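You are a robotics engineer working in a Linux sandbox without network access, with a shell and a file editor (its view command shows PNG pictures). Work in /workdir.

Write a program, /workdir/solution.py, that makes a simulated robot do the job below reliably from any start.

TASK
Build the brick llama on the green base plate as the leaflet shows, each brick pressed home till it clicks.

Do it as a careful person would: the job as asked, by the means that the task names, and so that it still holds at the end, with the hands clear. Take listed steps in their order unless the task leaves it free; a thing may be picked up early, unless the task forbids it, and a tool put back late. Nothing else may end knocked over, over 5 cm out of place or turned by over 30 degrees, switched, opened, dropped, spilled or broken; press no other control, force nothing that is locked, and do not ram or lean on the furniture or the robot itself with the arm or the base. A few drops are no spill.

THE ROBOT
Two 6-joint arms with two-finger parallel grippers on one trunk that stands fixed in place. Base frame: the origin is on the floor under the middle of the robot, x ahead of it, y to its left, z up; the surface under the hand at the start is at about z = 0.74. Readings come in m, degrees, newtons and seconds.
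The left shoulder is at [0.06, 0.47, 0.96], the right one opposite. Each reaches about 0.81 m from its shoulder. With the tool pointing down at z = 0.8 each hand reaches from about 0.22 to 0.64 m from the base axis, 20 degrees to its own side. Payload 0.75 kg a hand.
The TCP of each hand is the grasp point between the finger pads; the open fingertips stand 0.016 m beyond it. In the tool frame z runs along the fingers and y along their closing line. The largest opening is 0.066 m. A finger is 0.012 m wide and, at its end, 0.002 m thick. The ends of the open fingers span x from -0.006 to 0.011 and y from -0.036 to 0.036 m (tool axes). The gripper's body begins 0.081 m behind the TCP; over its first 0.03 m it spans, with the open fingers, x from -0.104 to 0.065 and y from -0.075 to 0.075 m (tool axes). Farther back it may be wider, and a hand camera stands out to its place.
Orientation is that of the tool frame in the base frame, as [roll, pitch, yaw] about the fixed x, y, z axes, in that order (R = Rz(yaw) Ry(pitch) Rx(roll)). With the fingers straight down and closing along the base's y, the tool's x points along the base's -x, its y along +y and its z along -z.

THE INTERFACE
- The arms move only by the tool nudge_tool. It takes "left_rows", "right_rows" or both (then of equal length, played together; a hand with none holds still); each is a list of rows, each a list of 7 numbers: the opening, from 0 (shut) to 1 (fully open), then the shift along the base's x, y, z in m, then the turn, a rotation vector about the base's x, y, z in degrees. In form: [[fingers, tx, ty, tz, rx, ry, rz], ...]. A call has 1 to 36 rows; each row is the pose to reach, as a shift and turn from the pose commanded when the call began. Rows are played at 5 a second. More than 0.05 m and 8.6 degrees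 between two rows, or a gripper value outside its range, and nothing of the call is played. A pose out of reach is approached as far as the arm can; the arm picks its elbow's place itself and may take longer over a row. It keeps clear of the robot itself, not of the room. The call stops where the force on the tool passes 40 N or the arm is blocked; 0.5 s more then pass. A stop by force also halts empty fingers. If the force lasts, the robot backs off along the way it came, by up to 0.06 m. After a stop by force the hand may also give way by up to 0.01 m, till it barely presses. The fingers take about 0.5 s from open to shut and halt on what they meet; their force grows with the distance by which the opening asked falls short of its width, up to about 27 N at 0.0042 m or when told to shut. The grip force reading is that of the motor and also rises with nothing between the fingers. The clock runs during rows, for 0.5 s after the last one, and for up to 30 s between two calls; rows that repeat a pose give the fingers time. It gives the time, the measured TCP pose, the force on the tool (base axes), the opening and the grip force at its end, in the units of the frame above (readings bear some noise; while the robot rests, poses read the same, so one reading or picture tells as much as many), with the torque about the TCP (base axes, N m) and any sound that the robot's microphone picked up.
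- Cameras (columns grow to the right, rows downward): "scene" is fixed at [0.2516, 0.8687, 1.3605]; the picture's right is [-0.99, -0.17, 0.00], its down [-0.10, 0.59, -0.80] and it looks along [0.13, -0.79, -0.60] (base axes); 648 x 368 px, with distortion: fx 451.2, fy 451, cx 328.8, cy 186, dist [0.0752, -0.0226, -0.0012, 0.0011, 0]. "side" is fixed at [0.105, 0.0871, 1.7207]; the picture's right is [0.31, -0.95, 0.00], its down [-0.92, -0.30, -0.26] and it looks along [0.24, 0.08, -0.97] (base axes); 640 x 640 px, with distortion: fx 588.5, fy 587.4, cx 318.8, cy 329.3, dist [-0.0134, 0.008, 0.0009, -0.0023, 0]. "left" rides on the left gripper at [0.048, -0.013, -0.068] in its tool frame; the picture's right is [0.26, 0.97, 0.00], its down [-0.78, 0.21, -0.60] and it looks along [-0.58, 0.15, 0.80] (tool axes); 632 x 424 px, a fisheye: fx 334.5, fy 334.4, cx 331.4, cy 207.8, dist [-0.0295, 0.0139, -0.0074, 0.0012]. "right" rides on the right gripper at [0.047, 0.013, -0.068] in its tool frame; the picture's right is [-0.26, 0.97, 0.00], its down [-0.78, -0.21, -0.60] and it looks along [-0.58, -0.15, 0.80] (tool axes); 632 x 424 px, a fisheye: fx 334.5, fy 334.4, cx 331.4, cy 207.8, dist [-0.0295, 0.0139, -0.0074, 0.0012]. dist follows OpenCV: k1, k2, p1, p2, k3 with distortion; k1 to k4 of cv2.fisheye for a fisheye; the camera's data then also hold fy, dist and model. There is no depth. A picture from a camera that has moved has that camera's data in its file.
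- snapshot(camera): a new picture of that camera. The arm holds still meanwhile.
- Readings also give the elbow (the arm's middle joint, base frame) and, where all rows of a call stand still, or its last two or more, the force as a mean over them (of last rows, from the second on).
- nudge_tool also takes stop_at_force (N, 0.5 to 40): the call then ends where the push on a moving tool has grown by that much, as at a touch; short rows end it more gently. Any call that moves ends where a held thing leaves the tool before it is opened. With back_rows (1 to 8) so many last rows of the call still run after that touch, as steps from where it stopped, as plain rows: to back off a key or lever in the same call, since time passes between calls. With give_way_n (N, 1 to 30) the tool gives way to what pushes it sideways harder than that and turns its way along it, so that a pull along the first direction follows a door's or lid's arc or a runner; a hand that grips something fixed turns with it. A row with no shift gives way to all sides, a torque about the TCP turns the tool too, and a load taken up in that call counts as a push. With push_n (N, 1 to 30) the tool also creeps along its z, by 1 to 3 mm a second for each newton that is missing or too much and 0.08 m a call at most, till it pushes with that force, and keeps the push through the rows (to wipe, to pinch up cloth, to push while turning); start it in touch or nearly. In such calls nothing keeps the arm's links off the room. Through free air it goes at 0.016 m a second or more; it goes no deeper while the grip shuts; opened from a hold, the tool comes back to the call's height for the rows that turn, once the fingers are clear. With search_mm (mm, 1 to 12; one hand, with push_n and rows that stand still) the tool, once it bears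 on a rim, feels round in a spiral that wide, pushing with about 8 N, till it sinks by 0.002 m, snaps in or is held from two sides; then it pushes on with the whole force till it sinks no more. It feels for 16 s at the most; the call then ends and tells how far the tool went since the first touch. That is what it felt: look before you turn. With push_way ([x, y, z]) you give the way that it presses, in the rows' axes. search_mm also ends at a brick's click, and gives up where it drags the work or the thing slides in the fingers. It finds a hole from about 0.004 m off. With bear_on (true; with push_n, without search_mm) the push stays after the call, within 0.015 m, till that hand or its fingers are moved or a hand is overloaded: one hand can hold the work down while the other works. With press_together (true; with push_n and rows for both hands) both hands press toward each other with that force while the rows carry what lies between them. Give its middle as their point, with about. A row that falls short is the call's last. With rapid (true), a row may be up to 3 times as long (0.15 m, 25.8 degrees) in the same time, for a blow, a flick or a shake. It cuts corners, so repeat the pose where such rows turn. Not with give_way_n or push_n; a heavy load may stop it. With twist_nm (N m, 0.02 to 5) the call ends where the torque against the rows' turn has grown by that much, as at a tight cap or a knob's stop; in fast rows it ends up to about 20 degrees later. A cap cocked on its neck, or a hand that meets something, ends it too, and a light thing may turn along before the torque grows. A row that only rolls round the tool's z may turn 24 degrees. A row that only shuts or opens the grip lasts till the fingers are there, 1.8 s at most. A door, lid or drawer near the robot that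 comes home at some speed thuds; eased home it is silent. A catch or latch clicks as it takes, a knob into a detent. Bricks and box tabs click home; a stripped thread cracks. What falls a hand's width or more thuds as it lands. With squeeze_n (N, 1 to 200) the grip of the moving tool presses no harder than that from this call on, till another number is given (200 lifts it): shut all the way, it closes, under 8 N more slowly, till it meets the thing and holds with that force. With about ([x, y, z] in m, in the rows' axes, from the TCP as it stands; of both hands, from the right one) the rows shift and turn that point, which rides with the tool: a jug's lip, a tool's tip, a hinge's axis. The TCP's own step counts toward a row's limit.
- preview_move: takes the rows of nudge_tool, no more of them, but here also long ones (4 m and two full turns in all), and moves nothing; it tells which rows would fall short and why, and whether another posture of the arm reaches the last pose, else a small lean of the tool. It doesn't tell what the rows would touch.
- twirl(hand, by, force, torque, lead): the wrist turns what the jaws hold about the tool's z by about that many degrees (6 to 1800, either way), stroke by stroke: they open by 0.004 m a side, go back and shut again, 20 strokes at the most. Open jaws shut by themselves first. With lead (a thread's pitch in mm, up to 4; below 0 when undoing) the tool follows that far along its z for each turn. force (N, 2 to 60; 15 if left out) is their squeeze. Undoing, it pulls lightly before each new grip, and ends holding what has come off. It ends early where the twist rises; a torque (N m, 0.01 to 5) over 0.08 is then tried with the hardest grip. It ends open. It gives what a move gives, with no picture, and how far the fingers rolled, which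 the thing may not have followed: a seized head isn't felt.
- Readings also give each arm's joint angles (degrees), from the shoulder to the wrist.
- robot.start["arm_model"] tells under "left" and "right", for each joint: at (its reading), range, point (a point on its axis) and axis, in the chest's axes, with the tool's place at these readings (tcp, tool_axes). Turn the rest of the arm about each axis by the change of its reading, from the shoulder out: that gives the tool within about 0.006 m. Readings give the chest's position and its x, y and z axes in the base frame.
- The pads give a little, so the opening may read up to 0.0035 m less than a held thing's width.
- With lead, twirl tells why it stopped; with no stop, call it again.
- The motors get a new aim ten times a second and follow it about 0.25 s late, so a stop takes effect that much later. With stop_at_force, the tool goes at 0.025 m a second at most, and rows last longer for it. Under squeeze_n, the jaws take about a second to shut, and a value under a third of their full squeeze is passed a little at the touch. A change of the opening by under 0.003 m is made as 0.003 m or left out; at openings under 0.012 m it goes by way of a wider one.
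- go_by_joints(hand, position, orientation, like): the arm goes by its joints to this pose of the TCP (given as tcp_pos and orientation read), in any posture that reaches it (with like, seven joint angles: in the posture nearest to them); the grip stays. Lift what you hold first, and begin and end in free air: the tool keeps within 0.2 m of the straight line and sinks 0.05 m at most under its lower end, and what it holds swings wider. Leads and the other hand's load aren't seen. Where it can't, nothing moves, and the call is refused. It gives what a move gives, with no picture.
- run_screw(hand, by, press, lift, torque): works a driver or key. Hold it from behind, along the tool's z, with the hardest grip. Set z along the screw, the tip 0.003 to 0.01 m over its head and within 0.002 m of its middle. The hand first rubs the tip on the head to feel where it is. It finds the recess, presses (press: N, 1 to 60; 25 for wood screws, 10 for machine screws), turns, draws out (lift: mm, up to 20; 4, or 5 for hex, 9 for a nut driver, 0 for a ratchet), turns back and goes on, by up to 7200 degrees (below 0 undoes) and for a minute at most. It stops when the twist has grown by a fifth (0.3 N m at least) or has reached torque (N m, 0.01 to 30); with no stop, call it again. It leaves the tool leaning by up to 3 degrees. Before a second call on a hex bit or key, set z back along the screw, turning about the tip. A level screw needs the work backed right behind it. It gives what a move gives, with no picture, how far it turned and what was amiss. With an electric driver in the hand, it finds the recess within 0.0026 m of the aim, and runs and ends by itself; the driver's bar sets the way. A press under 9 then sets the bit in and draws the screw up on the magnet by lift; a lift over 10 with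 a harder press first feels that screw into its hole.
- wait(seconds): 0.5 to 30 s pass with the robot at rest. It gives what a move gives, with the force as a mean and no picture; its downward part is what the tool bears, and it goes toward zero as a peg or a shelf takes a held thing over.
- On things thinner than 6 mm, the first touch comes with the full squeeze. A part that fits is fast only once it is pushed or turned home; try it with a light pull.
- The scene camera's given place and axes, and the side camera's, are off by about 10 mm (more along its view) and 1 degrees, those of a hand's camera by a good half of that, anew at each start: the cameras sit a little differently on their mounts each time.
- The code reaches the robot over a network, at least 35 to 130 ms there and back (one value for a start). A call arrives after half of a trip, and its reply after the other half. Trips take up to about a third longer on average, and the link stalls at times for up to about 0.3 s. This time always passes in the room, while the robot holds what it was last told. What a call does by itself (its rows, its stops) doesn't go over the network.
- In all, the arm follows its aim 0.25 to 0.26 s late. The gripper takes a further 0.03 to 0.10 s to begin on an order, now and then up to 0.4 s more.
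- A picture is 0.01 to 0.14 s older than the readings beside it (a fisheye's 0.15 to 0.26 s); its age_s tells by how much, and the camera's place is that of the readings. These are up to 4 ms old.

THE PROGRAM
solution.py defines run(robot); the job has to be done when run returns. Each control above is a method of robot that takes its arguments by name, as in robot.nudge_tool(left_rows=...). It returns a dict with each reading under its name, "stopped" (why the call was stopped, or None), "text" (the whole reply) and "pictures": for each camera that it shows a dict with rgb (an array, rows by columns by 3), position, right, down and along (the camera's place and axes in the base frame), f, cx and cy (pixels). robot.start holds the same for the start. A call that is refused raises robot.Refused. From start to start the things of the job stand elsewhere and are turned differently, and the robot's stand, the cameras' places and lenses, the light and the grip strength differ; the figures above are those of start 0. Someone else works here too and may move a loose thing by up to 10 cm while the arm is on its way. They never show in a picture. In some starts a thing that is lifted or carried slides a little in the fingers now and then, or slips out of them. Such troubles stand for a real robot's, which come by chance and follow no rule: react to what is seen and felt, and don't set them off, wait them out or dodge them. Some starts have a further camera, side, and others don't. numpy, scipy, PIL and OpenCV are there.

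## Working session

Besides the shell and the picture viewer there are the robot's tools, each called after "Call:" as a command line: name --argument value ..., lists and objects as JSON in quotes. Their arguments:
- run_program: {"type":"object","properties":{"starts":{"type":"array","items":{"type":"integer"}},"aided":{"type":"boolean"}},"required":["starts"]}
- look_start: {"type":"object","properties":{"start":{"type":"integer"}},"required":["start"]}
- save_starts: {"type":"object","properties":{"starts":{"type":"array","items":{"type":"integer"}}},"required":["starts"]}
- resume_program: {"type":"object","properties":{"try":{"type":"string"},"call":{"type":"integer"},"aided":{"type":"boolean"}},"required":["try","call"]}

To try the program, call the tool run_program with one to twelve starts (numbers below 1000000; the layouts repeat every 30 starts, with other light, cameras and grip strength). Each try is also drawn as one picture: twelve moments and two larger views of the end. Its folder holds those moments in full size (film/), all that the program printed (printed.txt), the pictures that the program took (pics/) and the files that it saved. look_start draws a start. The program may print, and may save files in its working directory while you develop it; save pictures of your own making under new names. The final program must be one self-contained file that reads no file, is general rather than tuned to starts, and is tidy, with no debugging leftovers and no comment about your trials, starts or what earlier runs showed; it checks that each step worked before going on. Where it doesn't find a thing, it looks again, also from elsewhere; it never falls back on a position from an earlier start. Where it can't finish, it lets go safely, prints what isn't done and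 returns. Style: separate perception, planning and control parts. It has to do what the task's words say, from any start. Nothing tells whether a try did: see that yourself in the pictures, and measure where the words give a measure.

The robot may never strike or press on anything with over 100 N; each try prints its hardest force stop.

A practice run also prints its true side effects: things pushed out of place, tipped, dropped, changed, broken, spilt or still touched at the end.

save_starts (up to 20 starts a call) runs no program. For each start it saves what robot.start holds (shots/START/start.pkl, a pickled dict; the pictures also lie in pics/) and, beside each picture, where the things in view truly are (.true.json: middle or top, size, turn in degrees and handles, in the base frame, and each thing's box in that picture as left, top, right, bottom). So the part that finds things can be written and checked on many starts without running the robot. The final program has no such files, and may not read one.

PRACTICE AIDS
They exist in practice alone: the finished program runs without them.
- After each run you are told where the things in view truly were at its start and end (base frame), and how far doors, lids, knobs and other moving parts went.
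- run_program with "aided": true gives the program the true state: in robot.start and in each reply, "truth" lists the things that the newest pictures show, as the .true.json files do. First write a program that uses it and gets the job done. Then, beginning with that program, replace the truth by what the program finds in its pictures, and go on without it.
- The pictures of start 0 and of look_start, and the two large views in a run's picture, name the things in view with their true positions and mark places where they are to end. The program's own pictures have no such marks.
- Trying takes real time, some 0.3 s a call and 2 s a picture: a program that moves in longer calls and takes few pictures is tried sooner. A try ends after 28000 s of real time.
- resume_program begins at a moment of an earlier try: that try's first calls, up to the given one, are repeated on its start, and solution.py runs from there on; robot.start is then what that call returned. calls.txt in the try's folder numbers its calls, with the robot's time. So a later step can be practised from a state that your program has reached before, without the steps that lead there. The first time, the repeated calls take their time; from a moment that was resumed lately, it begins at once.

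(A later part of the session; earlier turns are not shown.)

```bash
cd /workdir; cat src/f_scene.py src/h_arm.py; cat dev/dev.py
```

```text
CLOTH_Z = 0.784
BULKY_Z = 0.820


class Scene:
    """What is known of the table: the loose bricks, the plate with what is built on it, the board, the leaflet."""

    CELL = 4 * MM

    def __init__(self):
        self.loose = []
        self.built = []
        self.plate = None
        self.plate_seen = False
        self.board = None
        self.leaflet_x = 0.62
        self.heights = np.full((1, 1), BULKY_Z)

    @property
    def to_do(self):
        return LLAMA[len(self.built):]

    def missing(self):
        """The kinds of brick of which fewer are known than are still needed."""
        return list(Counter(step.kind for step in self.to_do) - Counter(thing.kind for thing in self.loose))

    def model(self, built=None):
        """The plate and the bricks on it, as shapes with their poses."""
        parts = [] if self.plate is None else model_parts(self.built if built is None else built)
        return [(shape, self.plate @ place) for shape, place in parts]

    def on_board(self, points, margin):
        return outside(points * [1, 1, 0], self.board) < -margin

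    def height_under(self, points):
        """How high the things beside the board may stand under these points."""
        cells = np.clip(((points[:, :2] - AREA[0]) / self.CELL).astype(int), 0, np.array(self.heights.shape) - 1)
        return self.heights[tuple(cells.T)]

    def map_table(self, pictures):
        """Finds the blue board, the leaflet's foot where the board passes out of sight, and bulky bystanders."""
        xs, ys = (np.arange(low, high + 0.05, self.CELL) for low, high in AREA.T)
        cells = grid(xs, ys, [BOARD_Z])
        seen, blue, bulky, cloth = np.zeros((4, len(cells)), bool)
        for picture in pictures:
            rgb = sample(picture.image, picture.project(cells))
            clear = picture.shows(cells) & (norm(cells - picture.eye[:3, 3]) < 0.45)
            blue |= clear & (norm(hue_of(rgb) - picture.cast) < 0.14)
            colours = picture.colours(rgb)
            bulky |= clear & np.isin(colours, ("board", "yellow", "green"))
            cloth |= clear & (colours == "teal")
            seen |= clear

        def blobs(mask, size):
            return cv2.morphologyEx(mask.reshape(len(xs), -1).astype(np.uint8), cv2.MORPH_OPEN, np.ones((size, size)))

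        count, labels = cv2.connectedComponents(blobs(blue, 3), connectivity=4)
        if count < 2:
            return
        board = labels == 1 + np.bincount(labels.ravel())[1:].argmax()
        columns = board[:, board.sum(0) > 0.5 * board.sum(0).max()]
        self.leaflet_x = xs[-1] - np.median(columns[::-1].argmax(0)) * self.CELL
        front = cells[board.ravel() & (cells[:, 0] < self.leaflet_x), :2]
        self.board = np.insert(hull_planes(front), 2, 0, axis=1)
        beside = ~self.on_board(cells, -20 * MM) & (cells[:, 0] < self.leaflet_x)
        high = cv2.dilate(blobs(bulky & beside, 8), np.ones((9, 9)))
        low = cv2.dilate(blobs((cloth | ~seen) & beside, 6), np.ones((19, 19))) & beside.reshape(high.shape)
        self.heights = np.select([high > 0, low > 0], [BULKY_Z, CLOTH_Z], BOARD_Z)

    def plausible(self, thing):
        return (thing.quality > 0.33 and thing.evidence > 8 and thing.middle[0] < self.leaflet_x
                and thing.middle[2] > TABLE_Z)

    def masked(self, picture):
        """The picture with the plate and the bricks on it counted as in the way."""
        return picture.behind(shape.planes @ inv(place) for shape, place in self.model())

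    def learn(self, picture, found):
        """Takes in and gives back the bricks of a picture; drops known ones that it plainly shows to be gone."""
        for old in list(self.loose):
            filling = apply(old.place, old.kind.shape.filling)
            others = [t.kind.shape.planes @ inv(t.place) for t in self.loose if not t.overlaps(old)]
            if picture.shows(filling).mean() > 0.5 and norm(old.middle - picture.eye[:3, 3]) < 0.3:
                again = refined(picture, old.kind, old.place)
                found = found + [again]
                if again.quality < 0.2 and again.view > 0.4 and picture.behind(others).shows(filling).mean() > 0.7:
                    self.loose.remove(old)
        new = apart(filter(self.plausible, found), lambda thing: thing.evidence)
        self.loose = apart(new + self.loose, lambda t: t.evidence * t.view * (1 if t in new else 0.7))
        return new

    def look_over(self, picture, centre, radius, fallen=False):
        """Learns the bricks in a square of the table; with fallen, also those on a side or on top of the llama."""
        picture = self.masked(picture)
        kinds = list({step.kind: None for step in self.to_do})
        found = find_things(picture, kinds, centre, radius, fallen)
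        if fallen and self.plate is not None and norm(self.plate[:2, 3] - centre[:2]) < radius + 0.05:
            for layer in range(self.built[-1].layer + 2 if self.built else 1):
                floor = self.plate[2, 3] + PLATE_HEIGHT + STUD_HEIGHT + layer * BRICK_HEIGHT
                found += filter(self.lies_on_model, find_things(picture, self.missing(), self.plate[:3, 3], 0.11, True, floor))
        return self.learn(picture, found)

    def lies_on_model(self, thing):
        """Whether a brick touches the plate or the llama without being part of it."""
        filling = apply(thing.place, thing.kind.shape.filling)
        gaps = np.min([outside(apply(inv(place), filling), shape.planes) for shape, place in self.model()], 0)
        return 0 < gaps.min() < 12 * MM

    def locate_plate(self, pictures, guesses):
        """Finds the plate near one of the guesses; tells whether it did."""
        fit = find_model(pictures, self.built, guesses)
        if fit.quality() > 0.4 and fit.evidence() > 30:
            self.plate, self.plate_seen = fit.place, True
            return True
        return False

    def search_plate(self, picture):
        """Looks for the plate all over a picture; tells whether it was found."""
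        overhead = Overhead(picture, np.maximum(picture.eye[:2, 3] - 0.25, AREA[0]),
                            np.minimum(picture.eye[:2, 3] + 0.25, AREA[1]), BOARD_Z)
        green = overhead.clear & (picture.colours(overhead.image) == PLATE.colour)
        green[int((self.leaflet_x - overhead.low[0]) / MM):] = False
        if green.sum() < 1500:
            return False
        middle = overhead.low + np.median(np.argwhere(green), 0) * MM
        matches = overhead.search(PLATE.shape, middle, 60 * MM)[:2]
        return self.locate_plate([picture], [place @ turn for _, place in matches for turn in PLATE.shape.alike()])

    def absent(self, picture):
        """The steps whose bricks a picture of the llama ought to show and does not."""
        fit = find_model([picture], self.built, [self.plate])
        parts = [fit.seen.owners == number + 1 for number in range(len(self.built))]
        return [step for step, part in zip(self.built, parts) if part.sum() > 30 and fit.quality(part) < 0.2]


# =============================================================================
# Control
# =============================================================================

class Mishap(Exception):
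    """Something did not go as planned; the scene has to be looked at again."""


def sag(angles):
    """How far the arm's weight pulls each joint beyond its motor's aim."""
    upper, fore = np.cos(angles[1]), np.cos(angles[1] + angles[2])
    return np.array([0, 0.96 * upper + 0.87 * fore, 0.3 * fore, 0, 0, 0]) * DEG


def slop(angles):
    """How far friction keeps each joint behind while it turns."""
    return np.array([0.12, 0.32, 0.34, 0.14, 0.12, 0.16]) * DEG + sag(angles) * [0, 0.58, 0, 0, 0, 0]


class Arm:
    """One arm with its camera. It moves to true poses in spite of its joints' sag, slop and offsets."""

    STILL = np.array([0.02, 0.03, 0.03, 0.08, 0.05, 0.1]) * DEG
    RUN_IN = np.array([0.5, 0.7, 0.7, 1.0, 1.0, 1.0]) * DEG
    DEAD_ZONE = np.array([0, 0.8, 0.2, 0, 0, 0]) * DEG
    STIFFNESS = np.array([5.3, 4.3, 9.0, 2.0, 2.0, 2.0]) / DEG

    def __init__(self, robot, side):
        self.robot, self.side = robot, side
        self.kinematics = Kinematics(robot.start, side)
        self.read(robot.start)
        self.nominal = inv(self.kinematics.tool(self.angles)) @ camera_pose(robot.start["pictures"][side])
        self.eye = Eye(self.kinematics, self.nominal)
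        self.aim = self.angles - 0.75 * sag(self.angles)
        self.landings = 0
        self.opening = FULL_GAP
        self.clicks = 0

    def read(self, reply):
        turn = Rotation.from_euler("xyz", reply[f"{self.side}_orientation"], degrees=True).as_matrix()
        self.angles = self.kinematics.angles(pose(reply[f"{self.side}_tcp_pos"], turn))
        self.gap = reply[f"{self.side}_finger_gap"]
        self.force = np.array(reply[f"{self.side}_ft_force"])
        self.reply = reply

    @property
    def tool(self):
        return self.eye.tool(self.angles)

    def snapshot(self):
        return self.robot.snapshot(camera=self.side)["pictures"][self.side]

    def picture(self, data, angles, gap):
        tool = self.eye.tool(angles)
        return Picture(data, self.eye.camera(angles), [solid @ inv(tool) for solid in finger_solids(gap)])

    def look(self):
        return self.picture(self.snapshot(), self.angles, self.gap)

    def play(self, aims):
        """Sends the motors' aims through these joint angles."""
        before = previous = self.kinematics.tool(self.aim)
        poses = []
        for a, b in zip([self.aim, *aims], aims):
            goal = self.kinematics.tool(b)
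            count = strides(previous, goal, 0.045, 8 * DEG)
            poses += [self.kinematics.tool(a + (b - a) * (k + 1) / count) for k in range(count)]
            previous = goal
        for first in range(0, len(poses), 36):
            batch = poses[first:first + 36]
            rows = [[self.opening / FULL_GAP, *(p - before)[:3, 3], *rotvec(p[:3, :3] @ before[:3, :3].T) / DEG]
                    for p in batch]
            self.read(self.robot.nudge_tool(**{f"{self.side}_rows": rows}))
            self.clicks += "click" in self.reply["text"]
            if self.reply["stopped"]:
                self.aim, self.landings = self.angles - 0.5 * sag(self.angles), 0
                raise Mishap(f"the {self.side} arm was stopped: {self.reply['stopped']}")
            before = batch[-1]
        self.aim = aims[-1]

    def lead(self, path):
        """Motor aims for a path of true joint angles: each joint is led by its slop, taken up before it turns."""
        aims, here = [], self.angles
        side = np.clip((self.aim + sag(here) - here) / slop(here), -1, 1)
        for goal in np.array(path) - self.eye.offsets:
            moves = abs(goal - here) > self.STILL
            new_side = np.where(moves, np.sign(goal - here), side)
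            if (abs(new_side - side) > 1)[1:3].any():
                aims.append(here - sag(here) + new_side * slop(here))
            here, side = np.where(moves, goal, here), new_side
            aims.append(here - sag(here) + side * slop(here))
        return aims

    def follow(self, path, ease=(0.45, 0.15, 0, 0)):
        """Moves through true joint angles, slowing toward the last."""
        before = path[-2] if len(path) > 1 else self.angles + self.eye.offsets
        self.play(self.lead([*path[:-1], *(path[-1] + share * (before - path[-1]) for share in ease)]))

    def straight(self, goal, stride=0.015):
        self.follow(self.kinematics.line(self.tool, goal, stride))

    def land(self, goal, origin, touching=False):
        """Comes to the goal from the shift origin, with a slight turn that keeps every joint sliding to the end.

        In free air, what is left to go then tells where the motors truly aim.
        """
        angles = self.kinematics.angles(goal)
        turns = grid(*[np.array([-1.2, -0.7, -0.35, 0.35, 0.7, 1.2]) * DEG] * 3)
        runs = np.c_[np.tile(-origin, (len(turns), 1)), turns] @ np.linalg.inv(self.kinematics.jacobian(angles)).T
        unfit = (np.log(abs(runs) / self.RUN_IN + 1e-9) ** 2).sum(1) + 100 * (runs[:, 1] < 0)
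        run = runs[unfit.argmin()]
        path = self.kinematics.line(self.tool, self.kinematics.tool(angles - run), 0.012)
        self.follow([*path, path[-1], angles], (1, 0.9, 0.7, 0.45, 0.2, 0, 0))
        if not touching:
            self.landings += 1
            gain = max(1 / self.landings, 0.4)
            self.aim = self.aim + gain * np.clip(self.angles + self.eye.offsets - angles, -gain * 2 * DEG, gain * 2 * DEG)

    def grip(self, opening, rows=3):
        self.opening = min(opening, FULL_GAP)
        self.play([self.aim] * rows)

    def press(self, force, point, rows=5):
        """Winds each joint up by just what makes the tool bear with that force on that point."""
        wrench = np.r_[force, np.cross(point - self.tool[:3, 3], force)]
        torques = wrench @ self.kinematics.jacobian(self.angles + self.eye.offsets)
        aim = self.angles - sag(self.angles) + torques / self.STIFFNESS + self.DEAD_ZONE * np.sign(torques)
        self.play([*np.linspace(self.aim, aim, rows + 1)[1:], aim, aim])

    def relax(self):
        """Takes all the wind-up out of the joints, without moving them."""
        aim = self.angles - sag(self.angles)
        self.play([*np.linspace(self.aim, aim, 3)[1:], aim])
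from t6 import *
import os,lib,traceback
LOG=[];T0=time.time()
OUT=[]
def note(*a): OUT.append(' '.join(map(str,a)));print(OUT[-1],file=open('notes.txt','a'))
lib.print=note
def f1(d): return ' '.join('%.1f'%v for v in np.r_[d[:3]*1e3,d[3:]/DEG])
class DArm(Arm):
    tag='';n=0
    def play(s,aims):
        a0=s.angles.copy()
        try: super().play(aims)
        finally:
            DArm.clock=s.reply['clock']
            LOG.append(dict(kind='move',side=s.side,a0=a0,aims=np.array(aims),a=s.angles.copy(),F=s.reply[s.side+'_ft_force'],gap=s.gap,text=s.reply['text'],tool=s.tool))
            ex=extra(s.reply)
            if ex: note('    t%.0f'%DArm.clock,[e[:160] for e in ex])
    def land(s,goal,origin,touching=False):
        super().land(goal,origin,touching);DArm.le=(s.tool-goal)[:3,3]*1e3;LOG[-1]['land']=(touching,DArm.le)
    def press(s,force,point,**kw):
        super().press(force,point,**kw)
        if norm(force)>2: note('    press %.0f'%norm(force),s.force,'gap',s.gap)
    def snapshot(s):
        rep=s.robot.snapshot(camera=s.side);d=rep['pictures'][s.side];DArm.truth=rep.get('truth');return d
    def look(s):
        p=super().look();DArm.n+=1;DArm.last=p;q=copy.copy(p);q.image=cv2.imencode('.png',np.uint8(p.image+0.5))[1]
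        LOG.append(dict(kind='pic',n=DArm.n,pic=q,tool=s.tool,state=copy.deepcopy((DArm.b.scene.plate,len(DArm.b.scene.built),DArm.b.load and (DArm.b.load.kind,DArm.b.load.place),[(t.kind,t.place) for t in DArm.b.scene.loose])),truth=DArm.truth));return p
class Counting:
    def __init__(s,r): s.r=r;s.calls=0;s.start=r.start;s.Refused=r.Refused
    def __getattr__(s,k):
        f=getattr(s.r,k)
        def g(**kw): s.calls+=1;return f(**kw)
        return g
lib.Arm=DArm
class DBuilder(Builder):
    def __init__(s,robot):
        s.robot=Counting(robot);super().__init__(s.robot);DArm.b=s
    def misalignment(s,step):
        p=s.scene.plate;e=super().misalignment(step);d=difference(p,s.scene.plate);note('  #%d'%DArm.n,f1(difference(s.scene.plate@step.place,s.arm.tool@s.load.place)),'q%.0f,%.0f'%tuple(np.array(s.qualities)*100),'pl',f1(d) if norm(d[:3])>1.2*MM or norm(d[3:])>0.6*DEG else '');return e
    def release(s,room):
        super().release(room)
        if s.watch and len(s.scene.built)>6: tower(s)
    watch=False
    def look_at(s,spot,heading):
        p=super().look_at(spot,heading);note('  look #%d'%DArm.n if p else '  no view',(spot[:2]*1e3).round(),'missing',list(map(str,s.scene.missing())),s.scene.plate_seen);return p
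    def dump(s,name):
        rs=[a.robot for a in s.arms.values()];r=s.robot;s.robot=None
        for a in s.arms.values(): a.robot=None;a.reply={k:v for k,v in a.reply.items() if k!='pictures'}
        s.ncalls=r.calls;s.__dict__.pop('survey',0);pickle.dump(s,open(name,'wb'));s.robot=r
        for a in s.arms.values(): a.robot=r
    @staticmethod
    def resume(robot,name):
        s=pickle.load(open(name,'rb'));s.robot=Counting(robot);s.robot.calls=s.ncalls;DArm.b=s
        s.scene.built=LLAMA[:len(s.scene.built)]
        for a in s.arms.values(): a.robot=s.robot;a.clicks=0
        return s
    def carry_out(s,m):
        s.dump('state_%03d.pkl'%s.robot.calls)
        note('c%d t%.0f r%.0f'%(s.robot.calls,getattr(DArm,'clock',0),time.time()-T0),m.side,m.brick.kind if m.brick else 'PLATE','step %d'%LLAMA.index(m.step) if m.step else 'stage','lean %.0f skew %.0f'%(m.grasp.lean/DEG,m.grasp.skew/DEG),(m.place[:2,3]*1e3).round(),'->',(m.goal[:2,3]*1e3).round(),'head %.0f'%wrapd(yaw_of(m.goal@m.grasp.tool)/DEG+180))
        super().carry_out(m)
    def survey(s):
        shots=super().survey()
        for a in s.arms.values(): note('cal',a.eye.errors[:6]/DEG,fmt(a.eye.errors[6:]))
        note('misfit %.2f'%s.misfit,'leaflet %.3f'%s.scene.leaflet_x,'missing',list(map(str,s.scene.missing())),'n',len(s.scene.loose),'plate',None if s.scene.plate is None else (s.scene.plate[:3,3]*1e3,yaw_of(s.scene.plate)/DEG))
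        pickle.dump(shots,open('shots.pkl','wb'));return shots
def wrapd(a): return (a+180)%360-180
def save():
    pickle.dump(LOG,open('log.pkl','wb'))
    print('moves',sum(l[0]=='c' and l[1]!='a' for l in OUT),'pics',DArm.n,'pops',sum('pop' in l for l in OUT),'looks',sum('look #' in l for l in OUT),'real %.0f'%(time.time()-T0));print('\n'.join([l[:130] for l in OUT if l.startswith(('Mishap','DONE','The')) or 'thud' in l][-8:]))
def unpack(e):
    p=copy.copy(e['pic']);p.image=np.float32(cv2.imdecode(p.image,1));return p
def drive(b,survey=True):
    if not survey: b.survey=lambda:None
    try: b.build();b.withdraw();note('DONE',len(b.scene.built))
    except Exception: traceback.print_exc(limit=-3,file=sys.stdout)
    save();sys.stdout.flush()
def tower(b,cam='scene'):
    tr=b.robot.snapshot(camera=cam).get('truth') or []
    note('   truth',' '.join('%s:%.0f,%.0f,%.0f/%s'%(str(tkind(t)).replace(' ',''),*(np.array(t['centre'])*1e3),t['tilt']) for t in sorted(tr,key=lambda t:t['centre'][2]) if tkind(t) and t['centre'][2]>0.8 and 'red' not in t['name'] and 'round' not in t['name']))
```

```bash
cd /workdir; cat src/g_plan.py
```

```text
# =============================================================================
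# Planning
# =============================================================================

LEAFLET_SLOPE = 60 * DEG
TIP_HEIGHT = 8.5 * MM
PICK_HOVER = 60 * MM
PLACE_HOVER = 40 * MM
PICK_SLACK = 1 * MM
PRESS_SLACK = 10 * MM
LEANS = np.array([0, 8, -8, 16, -16, 24, -24, 30, -30, 35, -35, 40, -40, 44, 48]) * DEG


class Room:
    """What the hand has to keep off: the table, the leaflet, bricks, and whatever stands beside the board."""

    def __init__(self, scene, without=(), built=None, model=True):
        self.scene = scene
        parts = [(thing.kind.shape, thing.place) for thing in scene.loose if thing not in without]
        parts += scene.model(built) if model else []
        self.frames = np.array([inv(place @ pose(shape.box.mean(0))) for shape, place in parts]).reshape(-1, 4, 4)
        self.halves = np.array([np.ptp(shape.box, axis=0) / 2 for shape, _ in parts]).reshape(-1, 1, 3)

    def distance(self, points):
        """How far points are from the nearest brick or the leaflet."""
        beyond = abs(apply(self.frames, points)) - self.halves
        bricks = (norm(np.maximum(beyond, 0)) + np.minimum(beyond.max(-1), 0)).min(0, initial=1)
        leaflet = (points - [self.scene.leaflet_x, 0, BOARD_Z]) @ [-np.sin(LEAFLET_SLOPE), 0, np.cos(LEAFLET_SLOPE)]
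        return np.minimum(bricks, leaflet)

    def clearance(self, kinematics, tool, gap, load=None):
        """The room left around the hand, the forearm and the points of a load, given in the tool frame."""
        local, margins = hand_points(round(gap, 3))
        forearm = np.linspace(kinematics.wrist(tool), kinematics.elbow(kinematics.angles(tool)), 10)
        points, margins = np.r_[apply(tool, local), forearm], np.r_[margins, np.full(10, 0.05)]
        floor = np.where(margins > 5 * MM, self.scene.height_under(points), BOARD_Z)
        room = (np.minimum(self.distance(points), points[:, 2] - floor) - margins).min()
        if load is not None:
            carried = apply(tool, load)
            room = min(room, self.distance(carried).min(), carried[:, 2].min() - BOARD_Z)
        return room

    def opening(self, kinematics, tools, width):
        """The widest of some finger gaps round a brick that keeps the hand clear at these poses, or None."""
        for side, needed in ((10, 6), (7, 4), (5, 2.5), (3.5, 1.5)):
            gap = min(width + 2 * side * MM, FULL_GAP)
            if all(self.clearance(kinematics, tool, gap) > needed * MM for tool in tools):
                return gap
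        return None

    def route(self, kinematics, start, goal, gap, load=None):
        """Joint angles from one tool pose to another, over the lowest of some heights that is clear."""
        def lifted(tool, z):
            high = raised(tool, max(z - tool[2, 3], 0))
            inward = unit((kinematics.shoulder - kinematics.wrist(high)) * [1, 1, 0])
            while kinematics.slack(high) < 0:
                high = shifted(high, 5 * MM * inward)
            return high

        needed = min(22 * MM, *(self.clearance(kinematics, end, gap, load) - 3 * MM for end in (start, goal)))
        best = -np.inf, None
        for z in (0, *np.arange(0.82, 1.04, 0.03)):
            over = [kinematics.angles(lifted(end, z)) for end in (start, goal)]
            legs = [kinematics.line(start, kinematics.tool(over[0])), kinematics.arc(*over),
                    kinematics.line(kinematics.tool(over[1]), goal)]
            rooms = [min(self.clearance(kinematics, kinematics.tool(a), gap, load) for a in leg) for leg in legs]
            room = min(rooms[0] - needed, rooms[1] - 22 * MM, rooms[2] - needed)
            if room > best[0] + 1 * MM:
                best = room, np.r_[legs[0], legs[0][-1:], legs[1], legs[1][-1:], legs[2]]
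            if room > 0:
                break
        return best[1]


@dataclass(eq=False)
class Grasp:
    """The tool's pose in a brick's frame."""

    tool: np.ndarray
    width: float
    lean: float
    skew: float


def grasp_at(point, heading, lean, width, skew=0.0):
    """A grasp with the lower corner of the fingertips at the height of the point, and the pads centred over it."""
    axes = tool_axes(heading + skew, lean)
    tip = point + 4.5 * MM * (abs(np.sin(lean)) * UP + axes[:, 2] * [1, 1, 0])
    return Grasp(pose(tip - axes @ FINGERTIP, axes), width, lean, skew)


@lru_cache
def grasps_of(shape, held_at=0.0, widest=33 * MM):
    """The grasps of an upright brick, that many studs along its length from its middle."""
    point = np.array([held_at * PITCH, 0, TIP_HEIGHT])
    quarters = (0, 2) if held_at else range(4)
    ways = [(quarter * np.pi / 2, 2 * shape.half[1 - quarter % 2]) for quarter in quarters]
    return [grasp_at(point, heading, lean, width) for heading, width in ways for lean in LEANS if width < widest]


def lifting_grasps(shape):
    """The grasps that are good for carrying an upright brick."""
    places = [-0.3] if shape.form == "slope" else [0, -1.5, 1.5] if shape.half[0] > 2 * PITCH else [0]
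    return [grasp for held_at in places for grasp in grasps_of(shape, held_at, 50 * MM)]


def fetching_grasps(shape):
    """Grasps askew or near an end, which only serve to fetch a brick from the limit of the reach."""
    grasps = []
    for quarter in (0, 2) if shape.form == "slope" else range(4):
        along, across = shape.half[quarter % 2], shape.half[1 - quarter % 2]
        spare = 0 if shape.form in ("slope", "round") else max(along - 14 * MM, 0)
        skews = np.array([-45, -30, -15, 15, 30] if shape.form == "round" else [-20, -10, 0, 10, 20]) * DEG
        for skew, lean in grid(skews, LEANS[abs(LEANS) > 20 * DEG]) if across < 25 * MM else ():
            point = rot((0, 0, quarter * np.pi / 2))[:, 0] * -spare * np.sign(lean) + TIP_HEIGHT * UP
            point[0] -= 0.3 * PITCH * (shape.form == "slope")
            width = 2 * across if shape.form == "round" else 2 * across / np.cos(skew) + 20 * MM * abs(np.tan(skew))
            grasps.append(grasp_at(point, quarter * np.pi / 2, lean, width, skew))
    return grasps


def turnovers(brick):
    """Ways to roll a fallen brick toward upright between the fingers, as (grasp, its turn when it is let go)."""
    shape, axes = brick.kind.shape, brick.place[:3, :3]
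    tilt = tilt_of(brick.place)
    lines = [unit(np.cross(axes[:, 2], UP))] if tilt < 160 * DEG else [axes[:, 0], axes[:, 1]]
    for line in lines:
        width = np.ptp(shape.corners @ axes.T @ line)
        for sign, lean, roll in grid([1, -1], LEANS[abs(LEANS) > 20 * DEG], np.array([66, 78]) * DEG):
            heading = np.arctan2(sign * line[1], sign * line[0]) - np.pi / 2
            tool = tool_axes(heading, lean)
            turn = tool_axes(heading, lean - roll * np.sign(lean)) @ tool.T @ axes
            if width < 50 * MM and tilt_of(turn) < tilt - 60 * DEG:
                place = pose(brick.middle + tool @ (4 * MM * UP - FINGERTIP), tool)
                yield Grasp(inv(brick.place) @ place, width, lean, 0.0), turn


def backed(tool, distance):
    return tool @ pose(-distance * UP)


def strain(kinematics, tools, least):
    """The cost of working near the end of the reach; infinite with less than the least slack."""
    slack = kinematics.slack(tools)
    return np.where(slack < least, np.inf, (np.maximum(least + 30 * MM - slack, 0) / (20 * MM)) ** 2)


def lean_cost(grasp, pressing):
    return (grasp.lean / ((14 if pressing else 32) * DEG)) ** 2


def promising(costs, count=300):
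    """Indices of finite costs from the least upward, skipping more and more of them."""
    order = np.argsort(costs, None)[:np.isfinite(costs).sum()]
    ranks = np.unique(np.geomspace(1, len(order), count).astype(int)) - 1 if len(order) else []
    return zip(*np.unravel_index(order[ranks], costs.shape))


@dataclass(eq=False)
class Move:
    """One hand takes a brick from a place to a goal: onto the llama as a step, or elsewhere on the board.

    Without a loose brick, the hand carries the plate by the brick of the step.
    """

    side: str
    brick: Thing
    place: np.ndarray
    grasp: Grasp
    goal: np.ndarray
    step: Step = None
    cost: float = 0.0


class Planner:
    """Chooses what to do next from what is known of the scene."""

    def __init__(self, scene, arms):
        self.scene, self.arms = scene, arms
        self.site = None
        self.failures = []

    def wariness(self, side, tool):
        """A cost for doing again what has just failed."""
        return 3 * sum(side == other and norm(difference(tool, failed) / np.repeat([0.02, 0.3], 3)) < 1
                       for other, failed in self.failures)

    def can_pick(self, side, room, tool, width):
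        kinematics, poses = self.arms[side], [tool, backed(tool, 15 * MM), backed(tool, PICK_HOVER)]
        return (all(kinematics.reaches(p, PICK_SLACK) for p in (*poses, raised(tool, PLACE_HOVER)))
                and room.opening(kinematics, poses, width) is not None)

    def can_place(self, side, room, tool, width, slack):
        kinematics, poses = self.arms[side], [tool, raised(tool, 12 * MM), raised(tool, PLACE_HOVER)]
        return all(kinematics.reaches(p, slack) for p in poses) and room.opening(kinematics, poses, width) is not None

    def effort(self, side, tool, slack):
        kinematics = self.arms[side]
        return float(strain(kinematics, tool, slack)) + 0.4 * (kinematics.angles(tool)[5] / (120 * DEG)) ** 2

    def ways_to_press(self, step, plate, leeway=2.5):
        """The hands and grasps that could press the brick of a step home, as (cost, side, grasp)."""
        stand = copy.copy(self.scene)
        stand.plate = plate
        room = Room(stand, without=stand.loose, built=LLAMA[:LLAMA.index(step)])
        ways = []
        for side in self.arms:
            for grasp in grasps_of(step.kind.shape, step.held_at):
                tool = plate @ step.place @ grasp.tool
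                if abs(grasp.lean) < 33 * DEG and self.can_place(side, room, tool, grasp.width, PRESS_SLACK):
                    cost = self.effort(side, tool, PRESS_SLACK) + lean_cost(grasp, True) + self.wariness(side, tool)
                    ways.append((cost, side, grasp))
        least = min((way[0] for way in ways), default=0)
        return [way for way in ways if way[0] < least + leeway]

    def ways_to_pick(self, brick, room, options, turns=None):
        """Of options (cost, side, grasp), the moves that can pick the brick up, the cheapest first."""
        moves = []
        for cost, side, grasp in options:
            for turn in turns or brick.kind.shape.alike():
                tool = brick.place @ turn @ grasp.tool
                if self.arms[side].slack(tool) > PICK_SLACK:
                    total = cost + self.effort(side, tool, PICK_SLACK) + self.wariness(side, tool)
                    moves.append(Move(side, brick, brick.place @ turn, grasp, None, cost=total))
        return (move for move in sorted(moves, key=lambda move: move.cost)
                if self.can_pick(move.side, room, move.place @ move.grasp.tool, move.grasp.width))

    def ways_to_lift(self, brick, room):
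        """The moves that can lift a brick in any way, those with a good grasp first."""
        for grasps in (lifting_grasps, fetching_grasps):
            options = [(lean_cost(grasp, False) + grasp.width / 0.05 + norm(apply(grasp.tool, FINGERTIP)[:2]) / 0.02, side, grasp)
                       for grasp in grasps(brick.kind.shape) for side in self.arms]
            found = False
            for move in self.ways_to_pick(brick, room, options, brick.kind.shape.alike()[:1]):
                found = True
                yield move
            if found:
                return

    def spots(self, shape, room, reserved):
        """Poses on the board with free room around a brick, and the cost of each."""
        points = grid(np.arange(0.26, 0.58, 0.015), np.arange(-0.3, 0.45, 0.015), [BOARD_Z])
        poses = flat_poses(np.concatenate([np.c_[points, np.full(len(points), yaw)] for yaw in np.arange(12) * np.pi / 6]))
        poses = poses[self.scene.on_board(apply(poses, shape.box), 12 * MM).all(1)]
        edge = apply(poses, box_skin([*np.c_[-shape.half, shape.half], (5 * MM, 5 * MM)], 17 * MM)[::2])
        free = room.distance(edge.reshape(-1, 3)).reshape(len(poses), -1).min(1)
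        if reserved is not None:
            free = np.minimum(free, (abs(apply(inv(reserved), edge)[..., :2]) - PLATE.shape.half).max(-1).min(1))
        return poses[free > 16 * MM], np.maximum(45 * MM - free[free > 16 * MM], 0) / (15 * MM)

    def stage(self, brick, step, lifts):
        """A move that lays a brick on a free spot from which, in its turn, one hand can press it home."""
        room, later_room = Room(self.scene, [brick]), self.room_at(step, [brick])
        poses, costs = self.spots(brick.kind.shape, room, None if step is LLAMA[0] else self.site)
        presses = self.ways_to_press(step, later_room.scene.plate, leeway=2.5)
        if not (lifts and presses and len(poses)):
            return None
        costs += norm(poses[:, :3, 3] - brick.middle) / 0.3
        costs += np.min([cost + strain(self.arms[side], poses @ turn @ grasp.tool, PICK_SLACK + 8 * MM)
                         for cost, side, grasp in presses for turn in brick.kind.shape.alike()], 0)
        totals = np.array([costs + lift.cost + strain(self.arms[lift.side], poses @ lift.grasp.tool, PICK_SLACK + 3 * MM)
                           for lift in lifts])
        for k, n in promising(totals):
            lift, goal = lifts[k], poses[n]
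            if (self.can_place(lift.side, room, goal @ lift.grasp.tool, lift.grasp.width, PICK_SLACK)
                    and any(self.ways_to_pick(Thing(brick.kind, goal), later_room, presses))):
                return replace(lift, goal=goal)
        return None

    def free_goal(self, side, grasp, shape, rest, near, without=()):
        """The nearest free pose on the board, in the attitude rest, at which a hand can let a brick go."""
        room = Room(self.scene, without)
        poses, costs = self.spots(shape, room, self.site)
        poses = poses @ rest
        costs += norm(poses[:, :3, 3] - near) / 0.1 + strain(self.arms[side], poses @ grasp.tool, PICK_SLACK + 3 * MM)
        return next((poses[n] for n in promising(costs)
                     if self.can_place(side, room, poses[n] @ grasp.tool, grasp.width, PICK_SLACK)), None)

    def turn_over(self, brick):
        """A move that stands a fallen brick up, or rolls it from its studs onto its side."""
        shape, room = brick.kind.shape, Room(self.scene, [brick])
        options = [(self.effort(side, brick.place @ grasp.tool, PICK_SLACK) + lean_cost(grasp, False) + 8 * tilt_of(turn)
                    + self.wariness(side, brick.place @ grasp.tool), side, grasp, turn)
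                   for grasp, turn in turnovers(brick) for side in self.arms]
        for cost, side, grasp, turn in sorted(options, key=lambda option: option[0]):
            if cost < np.inf and self.can_pick(side, room, brick.place @ grasp.tool, grasp.width):
                goal = self.free_goal(side, grasp, shape, shape.resting(turn), brick.middle, [brick])
                if goal is not None:
                    return Move(side, brick, brick.place, grasp, goal)
        return None

    def room_at(self, step, without):
        """The room as it will be when a step's turn has come."""
        later = copy.copy(self.scene)
        later.built = LLAMA[:LLAMA.index(step)]
        later.plate = self.site if self.site is not None and later.built else later.plate
        return Room(later, without)

    def awkwardness(self, plates):
        """For a stack of plate poses, the cost of the hardest step that is left."""
        return np.max([np.min([lean_cost(grasp, True) + strain(arm, plates @ raised(step.place, 0.02) @ grasp.tool, PRESS_SLACK)
                               for arm in self.arms.values() for grasp in grasps_of(step.kind.shape, step.held_at)
                               if abs(grasp.lean) < 20 * DEG], 0) for step in self.scene.to_do], 0)

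    def in_the_way(self, plates, brick):
        points = apply(brick.place, brick.kind.shape.filling) - plates[:, None, :3, 3]
        return (abs(points @ plates[:, :3, :2]) - PLATE.shape.half).max(-1).min(-1) < 16 * MM

    def choose_site(self):
        """A pose for the plate where building is easy and few bricks lie."""
        plates = flat_poses(grid(np.arange(0.28, 0.52, 0.015), np.arange(-0.2, 0.4, 0.015), [BOARD_Z], np.arange(24) * np.pi / 12))
        plates = plates[self.scene.on_board(apply(plates, PLATE.shape.box), 10 * MM).all(1)]
        centre = np.mean([brick.middle for brick in self.scene.loose], 0)
        costs = 3 * self.awkwardness(plates) + sum(self.in_the_way(plates, brick) for brick in self.scene.loose)
        costs += norm(plates[:, :3, 3] - centre) / 0.15
        room = Room(self.scene, self.scene.loose, model=False)
        return next((plates[n] for n in promising(costs) if self.carry_plate(plates[n], room)), None)

    def carry_plate(self, site, room):
        """A move that takes the plate to the site by one of its top bricks."""
        built = self.scene.built or LLAMA[:1]
        tops = [s for s in built if not any(o.layer > s.layer and abs(o.middle - s.middle) < 2 for o in built)]
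        for step in sorted(tops, key=lambda s: abs(s.middle - 5)):
            around = Room(self.scene, built=[other for other in built if other is not step])
            place = self.scene.plate @ step.place
            options = [(lean_cost(grasp, False) + self.effort(side, place @ grasp.tool, PICK_SLACK), side, grasp)
                       for side in self.arms for grasp in grasps_of(step.kind.shape, step.held_at)]
            for cost, side, grasp in sorted(options, key=lambda option: option[0]):
                if (cost < np.inf and self.can_place(side, room, site @ step.place @ grasp.tool, grasp.width, PICK_SLACK)
                        and self.can_pick(side, around, place @ grasp.tool, grasp.width)):
                    return Move(side, None, place, grasp, site @ step.place, step)
        return None

    def assignment(self):
        """A loose brick for each step that is left, as far as there are any; the best known and nearest first."""
        counts, chosen = Counter(step.kind for step in self.scene.to_do), {}
        for kind, count in counts.items():
            bricks = sorted((t for t in self.scene.loose if t.kind == kind), key=lambda t: -t.evidence * t.view)[:count]
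            bricks.sort(key=lambda t: min(norm(t.middle - arm.shoulder) for arm in self.arms.values()))
            chosen.update(zip((step for step in self.scene.to_do if step.kind == kind), bricks))
        return {step: chosen[step] for step in self.scene.to_do if step in chosen}

    def put_aside(self, step, bricks, unblock=True):
        """A move that stages the brick of a step or, first, a brick that is in the hand's way there."""
        brick = bricks[step]
        lifts = self.ways_to_lift(brick, Room(self.scene, [brick]))
        move = self.stage(brick, step, list(islice(lifts, 12)))
        if move or not unblock:
            return move
        for lift in islice(self.ways_to_lift(brick, Room(self.scene, bricks.values())), 6):
            for other in bricks:
                alone = Room(self.scene, [t for t in self.scene.loose if t is not bricks[other]])
                if other is not step and not self.can_pick(lift.side, alone, lift.place @ lift.grasp.tool, lift.grasp.width):
                    move = self.put_aside(other, bricks, unblock=False)
                    if move:
                        return move
        return None

    def build_step(self, step, bricks):
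        presses = self.ways_to_press(step, self.scene.plate)
        for brick in sorted((b for b in bricks.values() if b.kind == step.kind), key=lambda b: b is not bricks[step]):
            for move in self.ways_to_pick(brick, Room(self.scene, [brick]), presses):
                return replace(move, step=step, goal=self.scene.plate @ step.place)
        return self.put_aside(step, bricks)

    def face_plate(self):
        """Turns the llama's nose to the handier end of the bare plate."""
        plates = self.scene.plate @ np.array(PLATE.shape.alike())
        first = [min((way[0] for way in self.ways_to_press(LLAMA[0], plate)), default=50) for plate in plates]
        self.scene.plate = plates[np.argmin(3 * np.minimum(self.awkwardness(plates), 2) + first)]

    def moves(self):
        """The moves that are called for, the most urgent first; None stands for one that cannot be made."""
        scene, bricks = self.scene, self.assignment()
        yield from (self.turn_over(brick) for brick in bricks.values() if not brick.upright)
        yield from (self.put_aside(step, bricks) for step in bricks if scene.lies_on_model(bricks[step]))
        if not scene.built:
            self.face_plate()
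        if self.awkwardness(scene.plate[None])[0] < (2 if len(scene.built) < 2 else 4):
            self.site = None
        elif self.site is None:
            self.site = self.choose_site()
        for step in list(bricks)[1:]:
            used = [bricks[earlier] for earlier in bricks if LLAMA.index(earlier) <= LLAMA.index(step)]
            if not any(self.ways_to_lift(bricks[step], self.room_at(step, used))):
                yield self.put_aside(step, bricks)
        if self.site is not None and scene.built:
            in_the_way = [step for step in bricks if self.in_the_way(self.site[None], bricks[step])[0]]
            yield from (self.put_aside(step, bricks) for step in in_the_way)
            if not in_the_way:
                yield self.carry_plate(self.site, Room(scene, model=False))
        if scene.to_do[0] in bricks:
            yield self.build_step(scene.to_do[0], bricks)

    def next_move(self):
        return next(filter(None, self.moves()), None)
```

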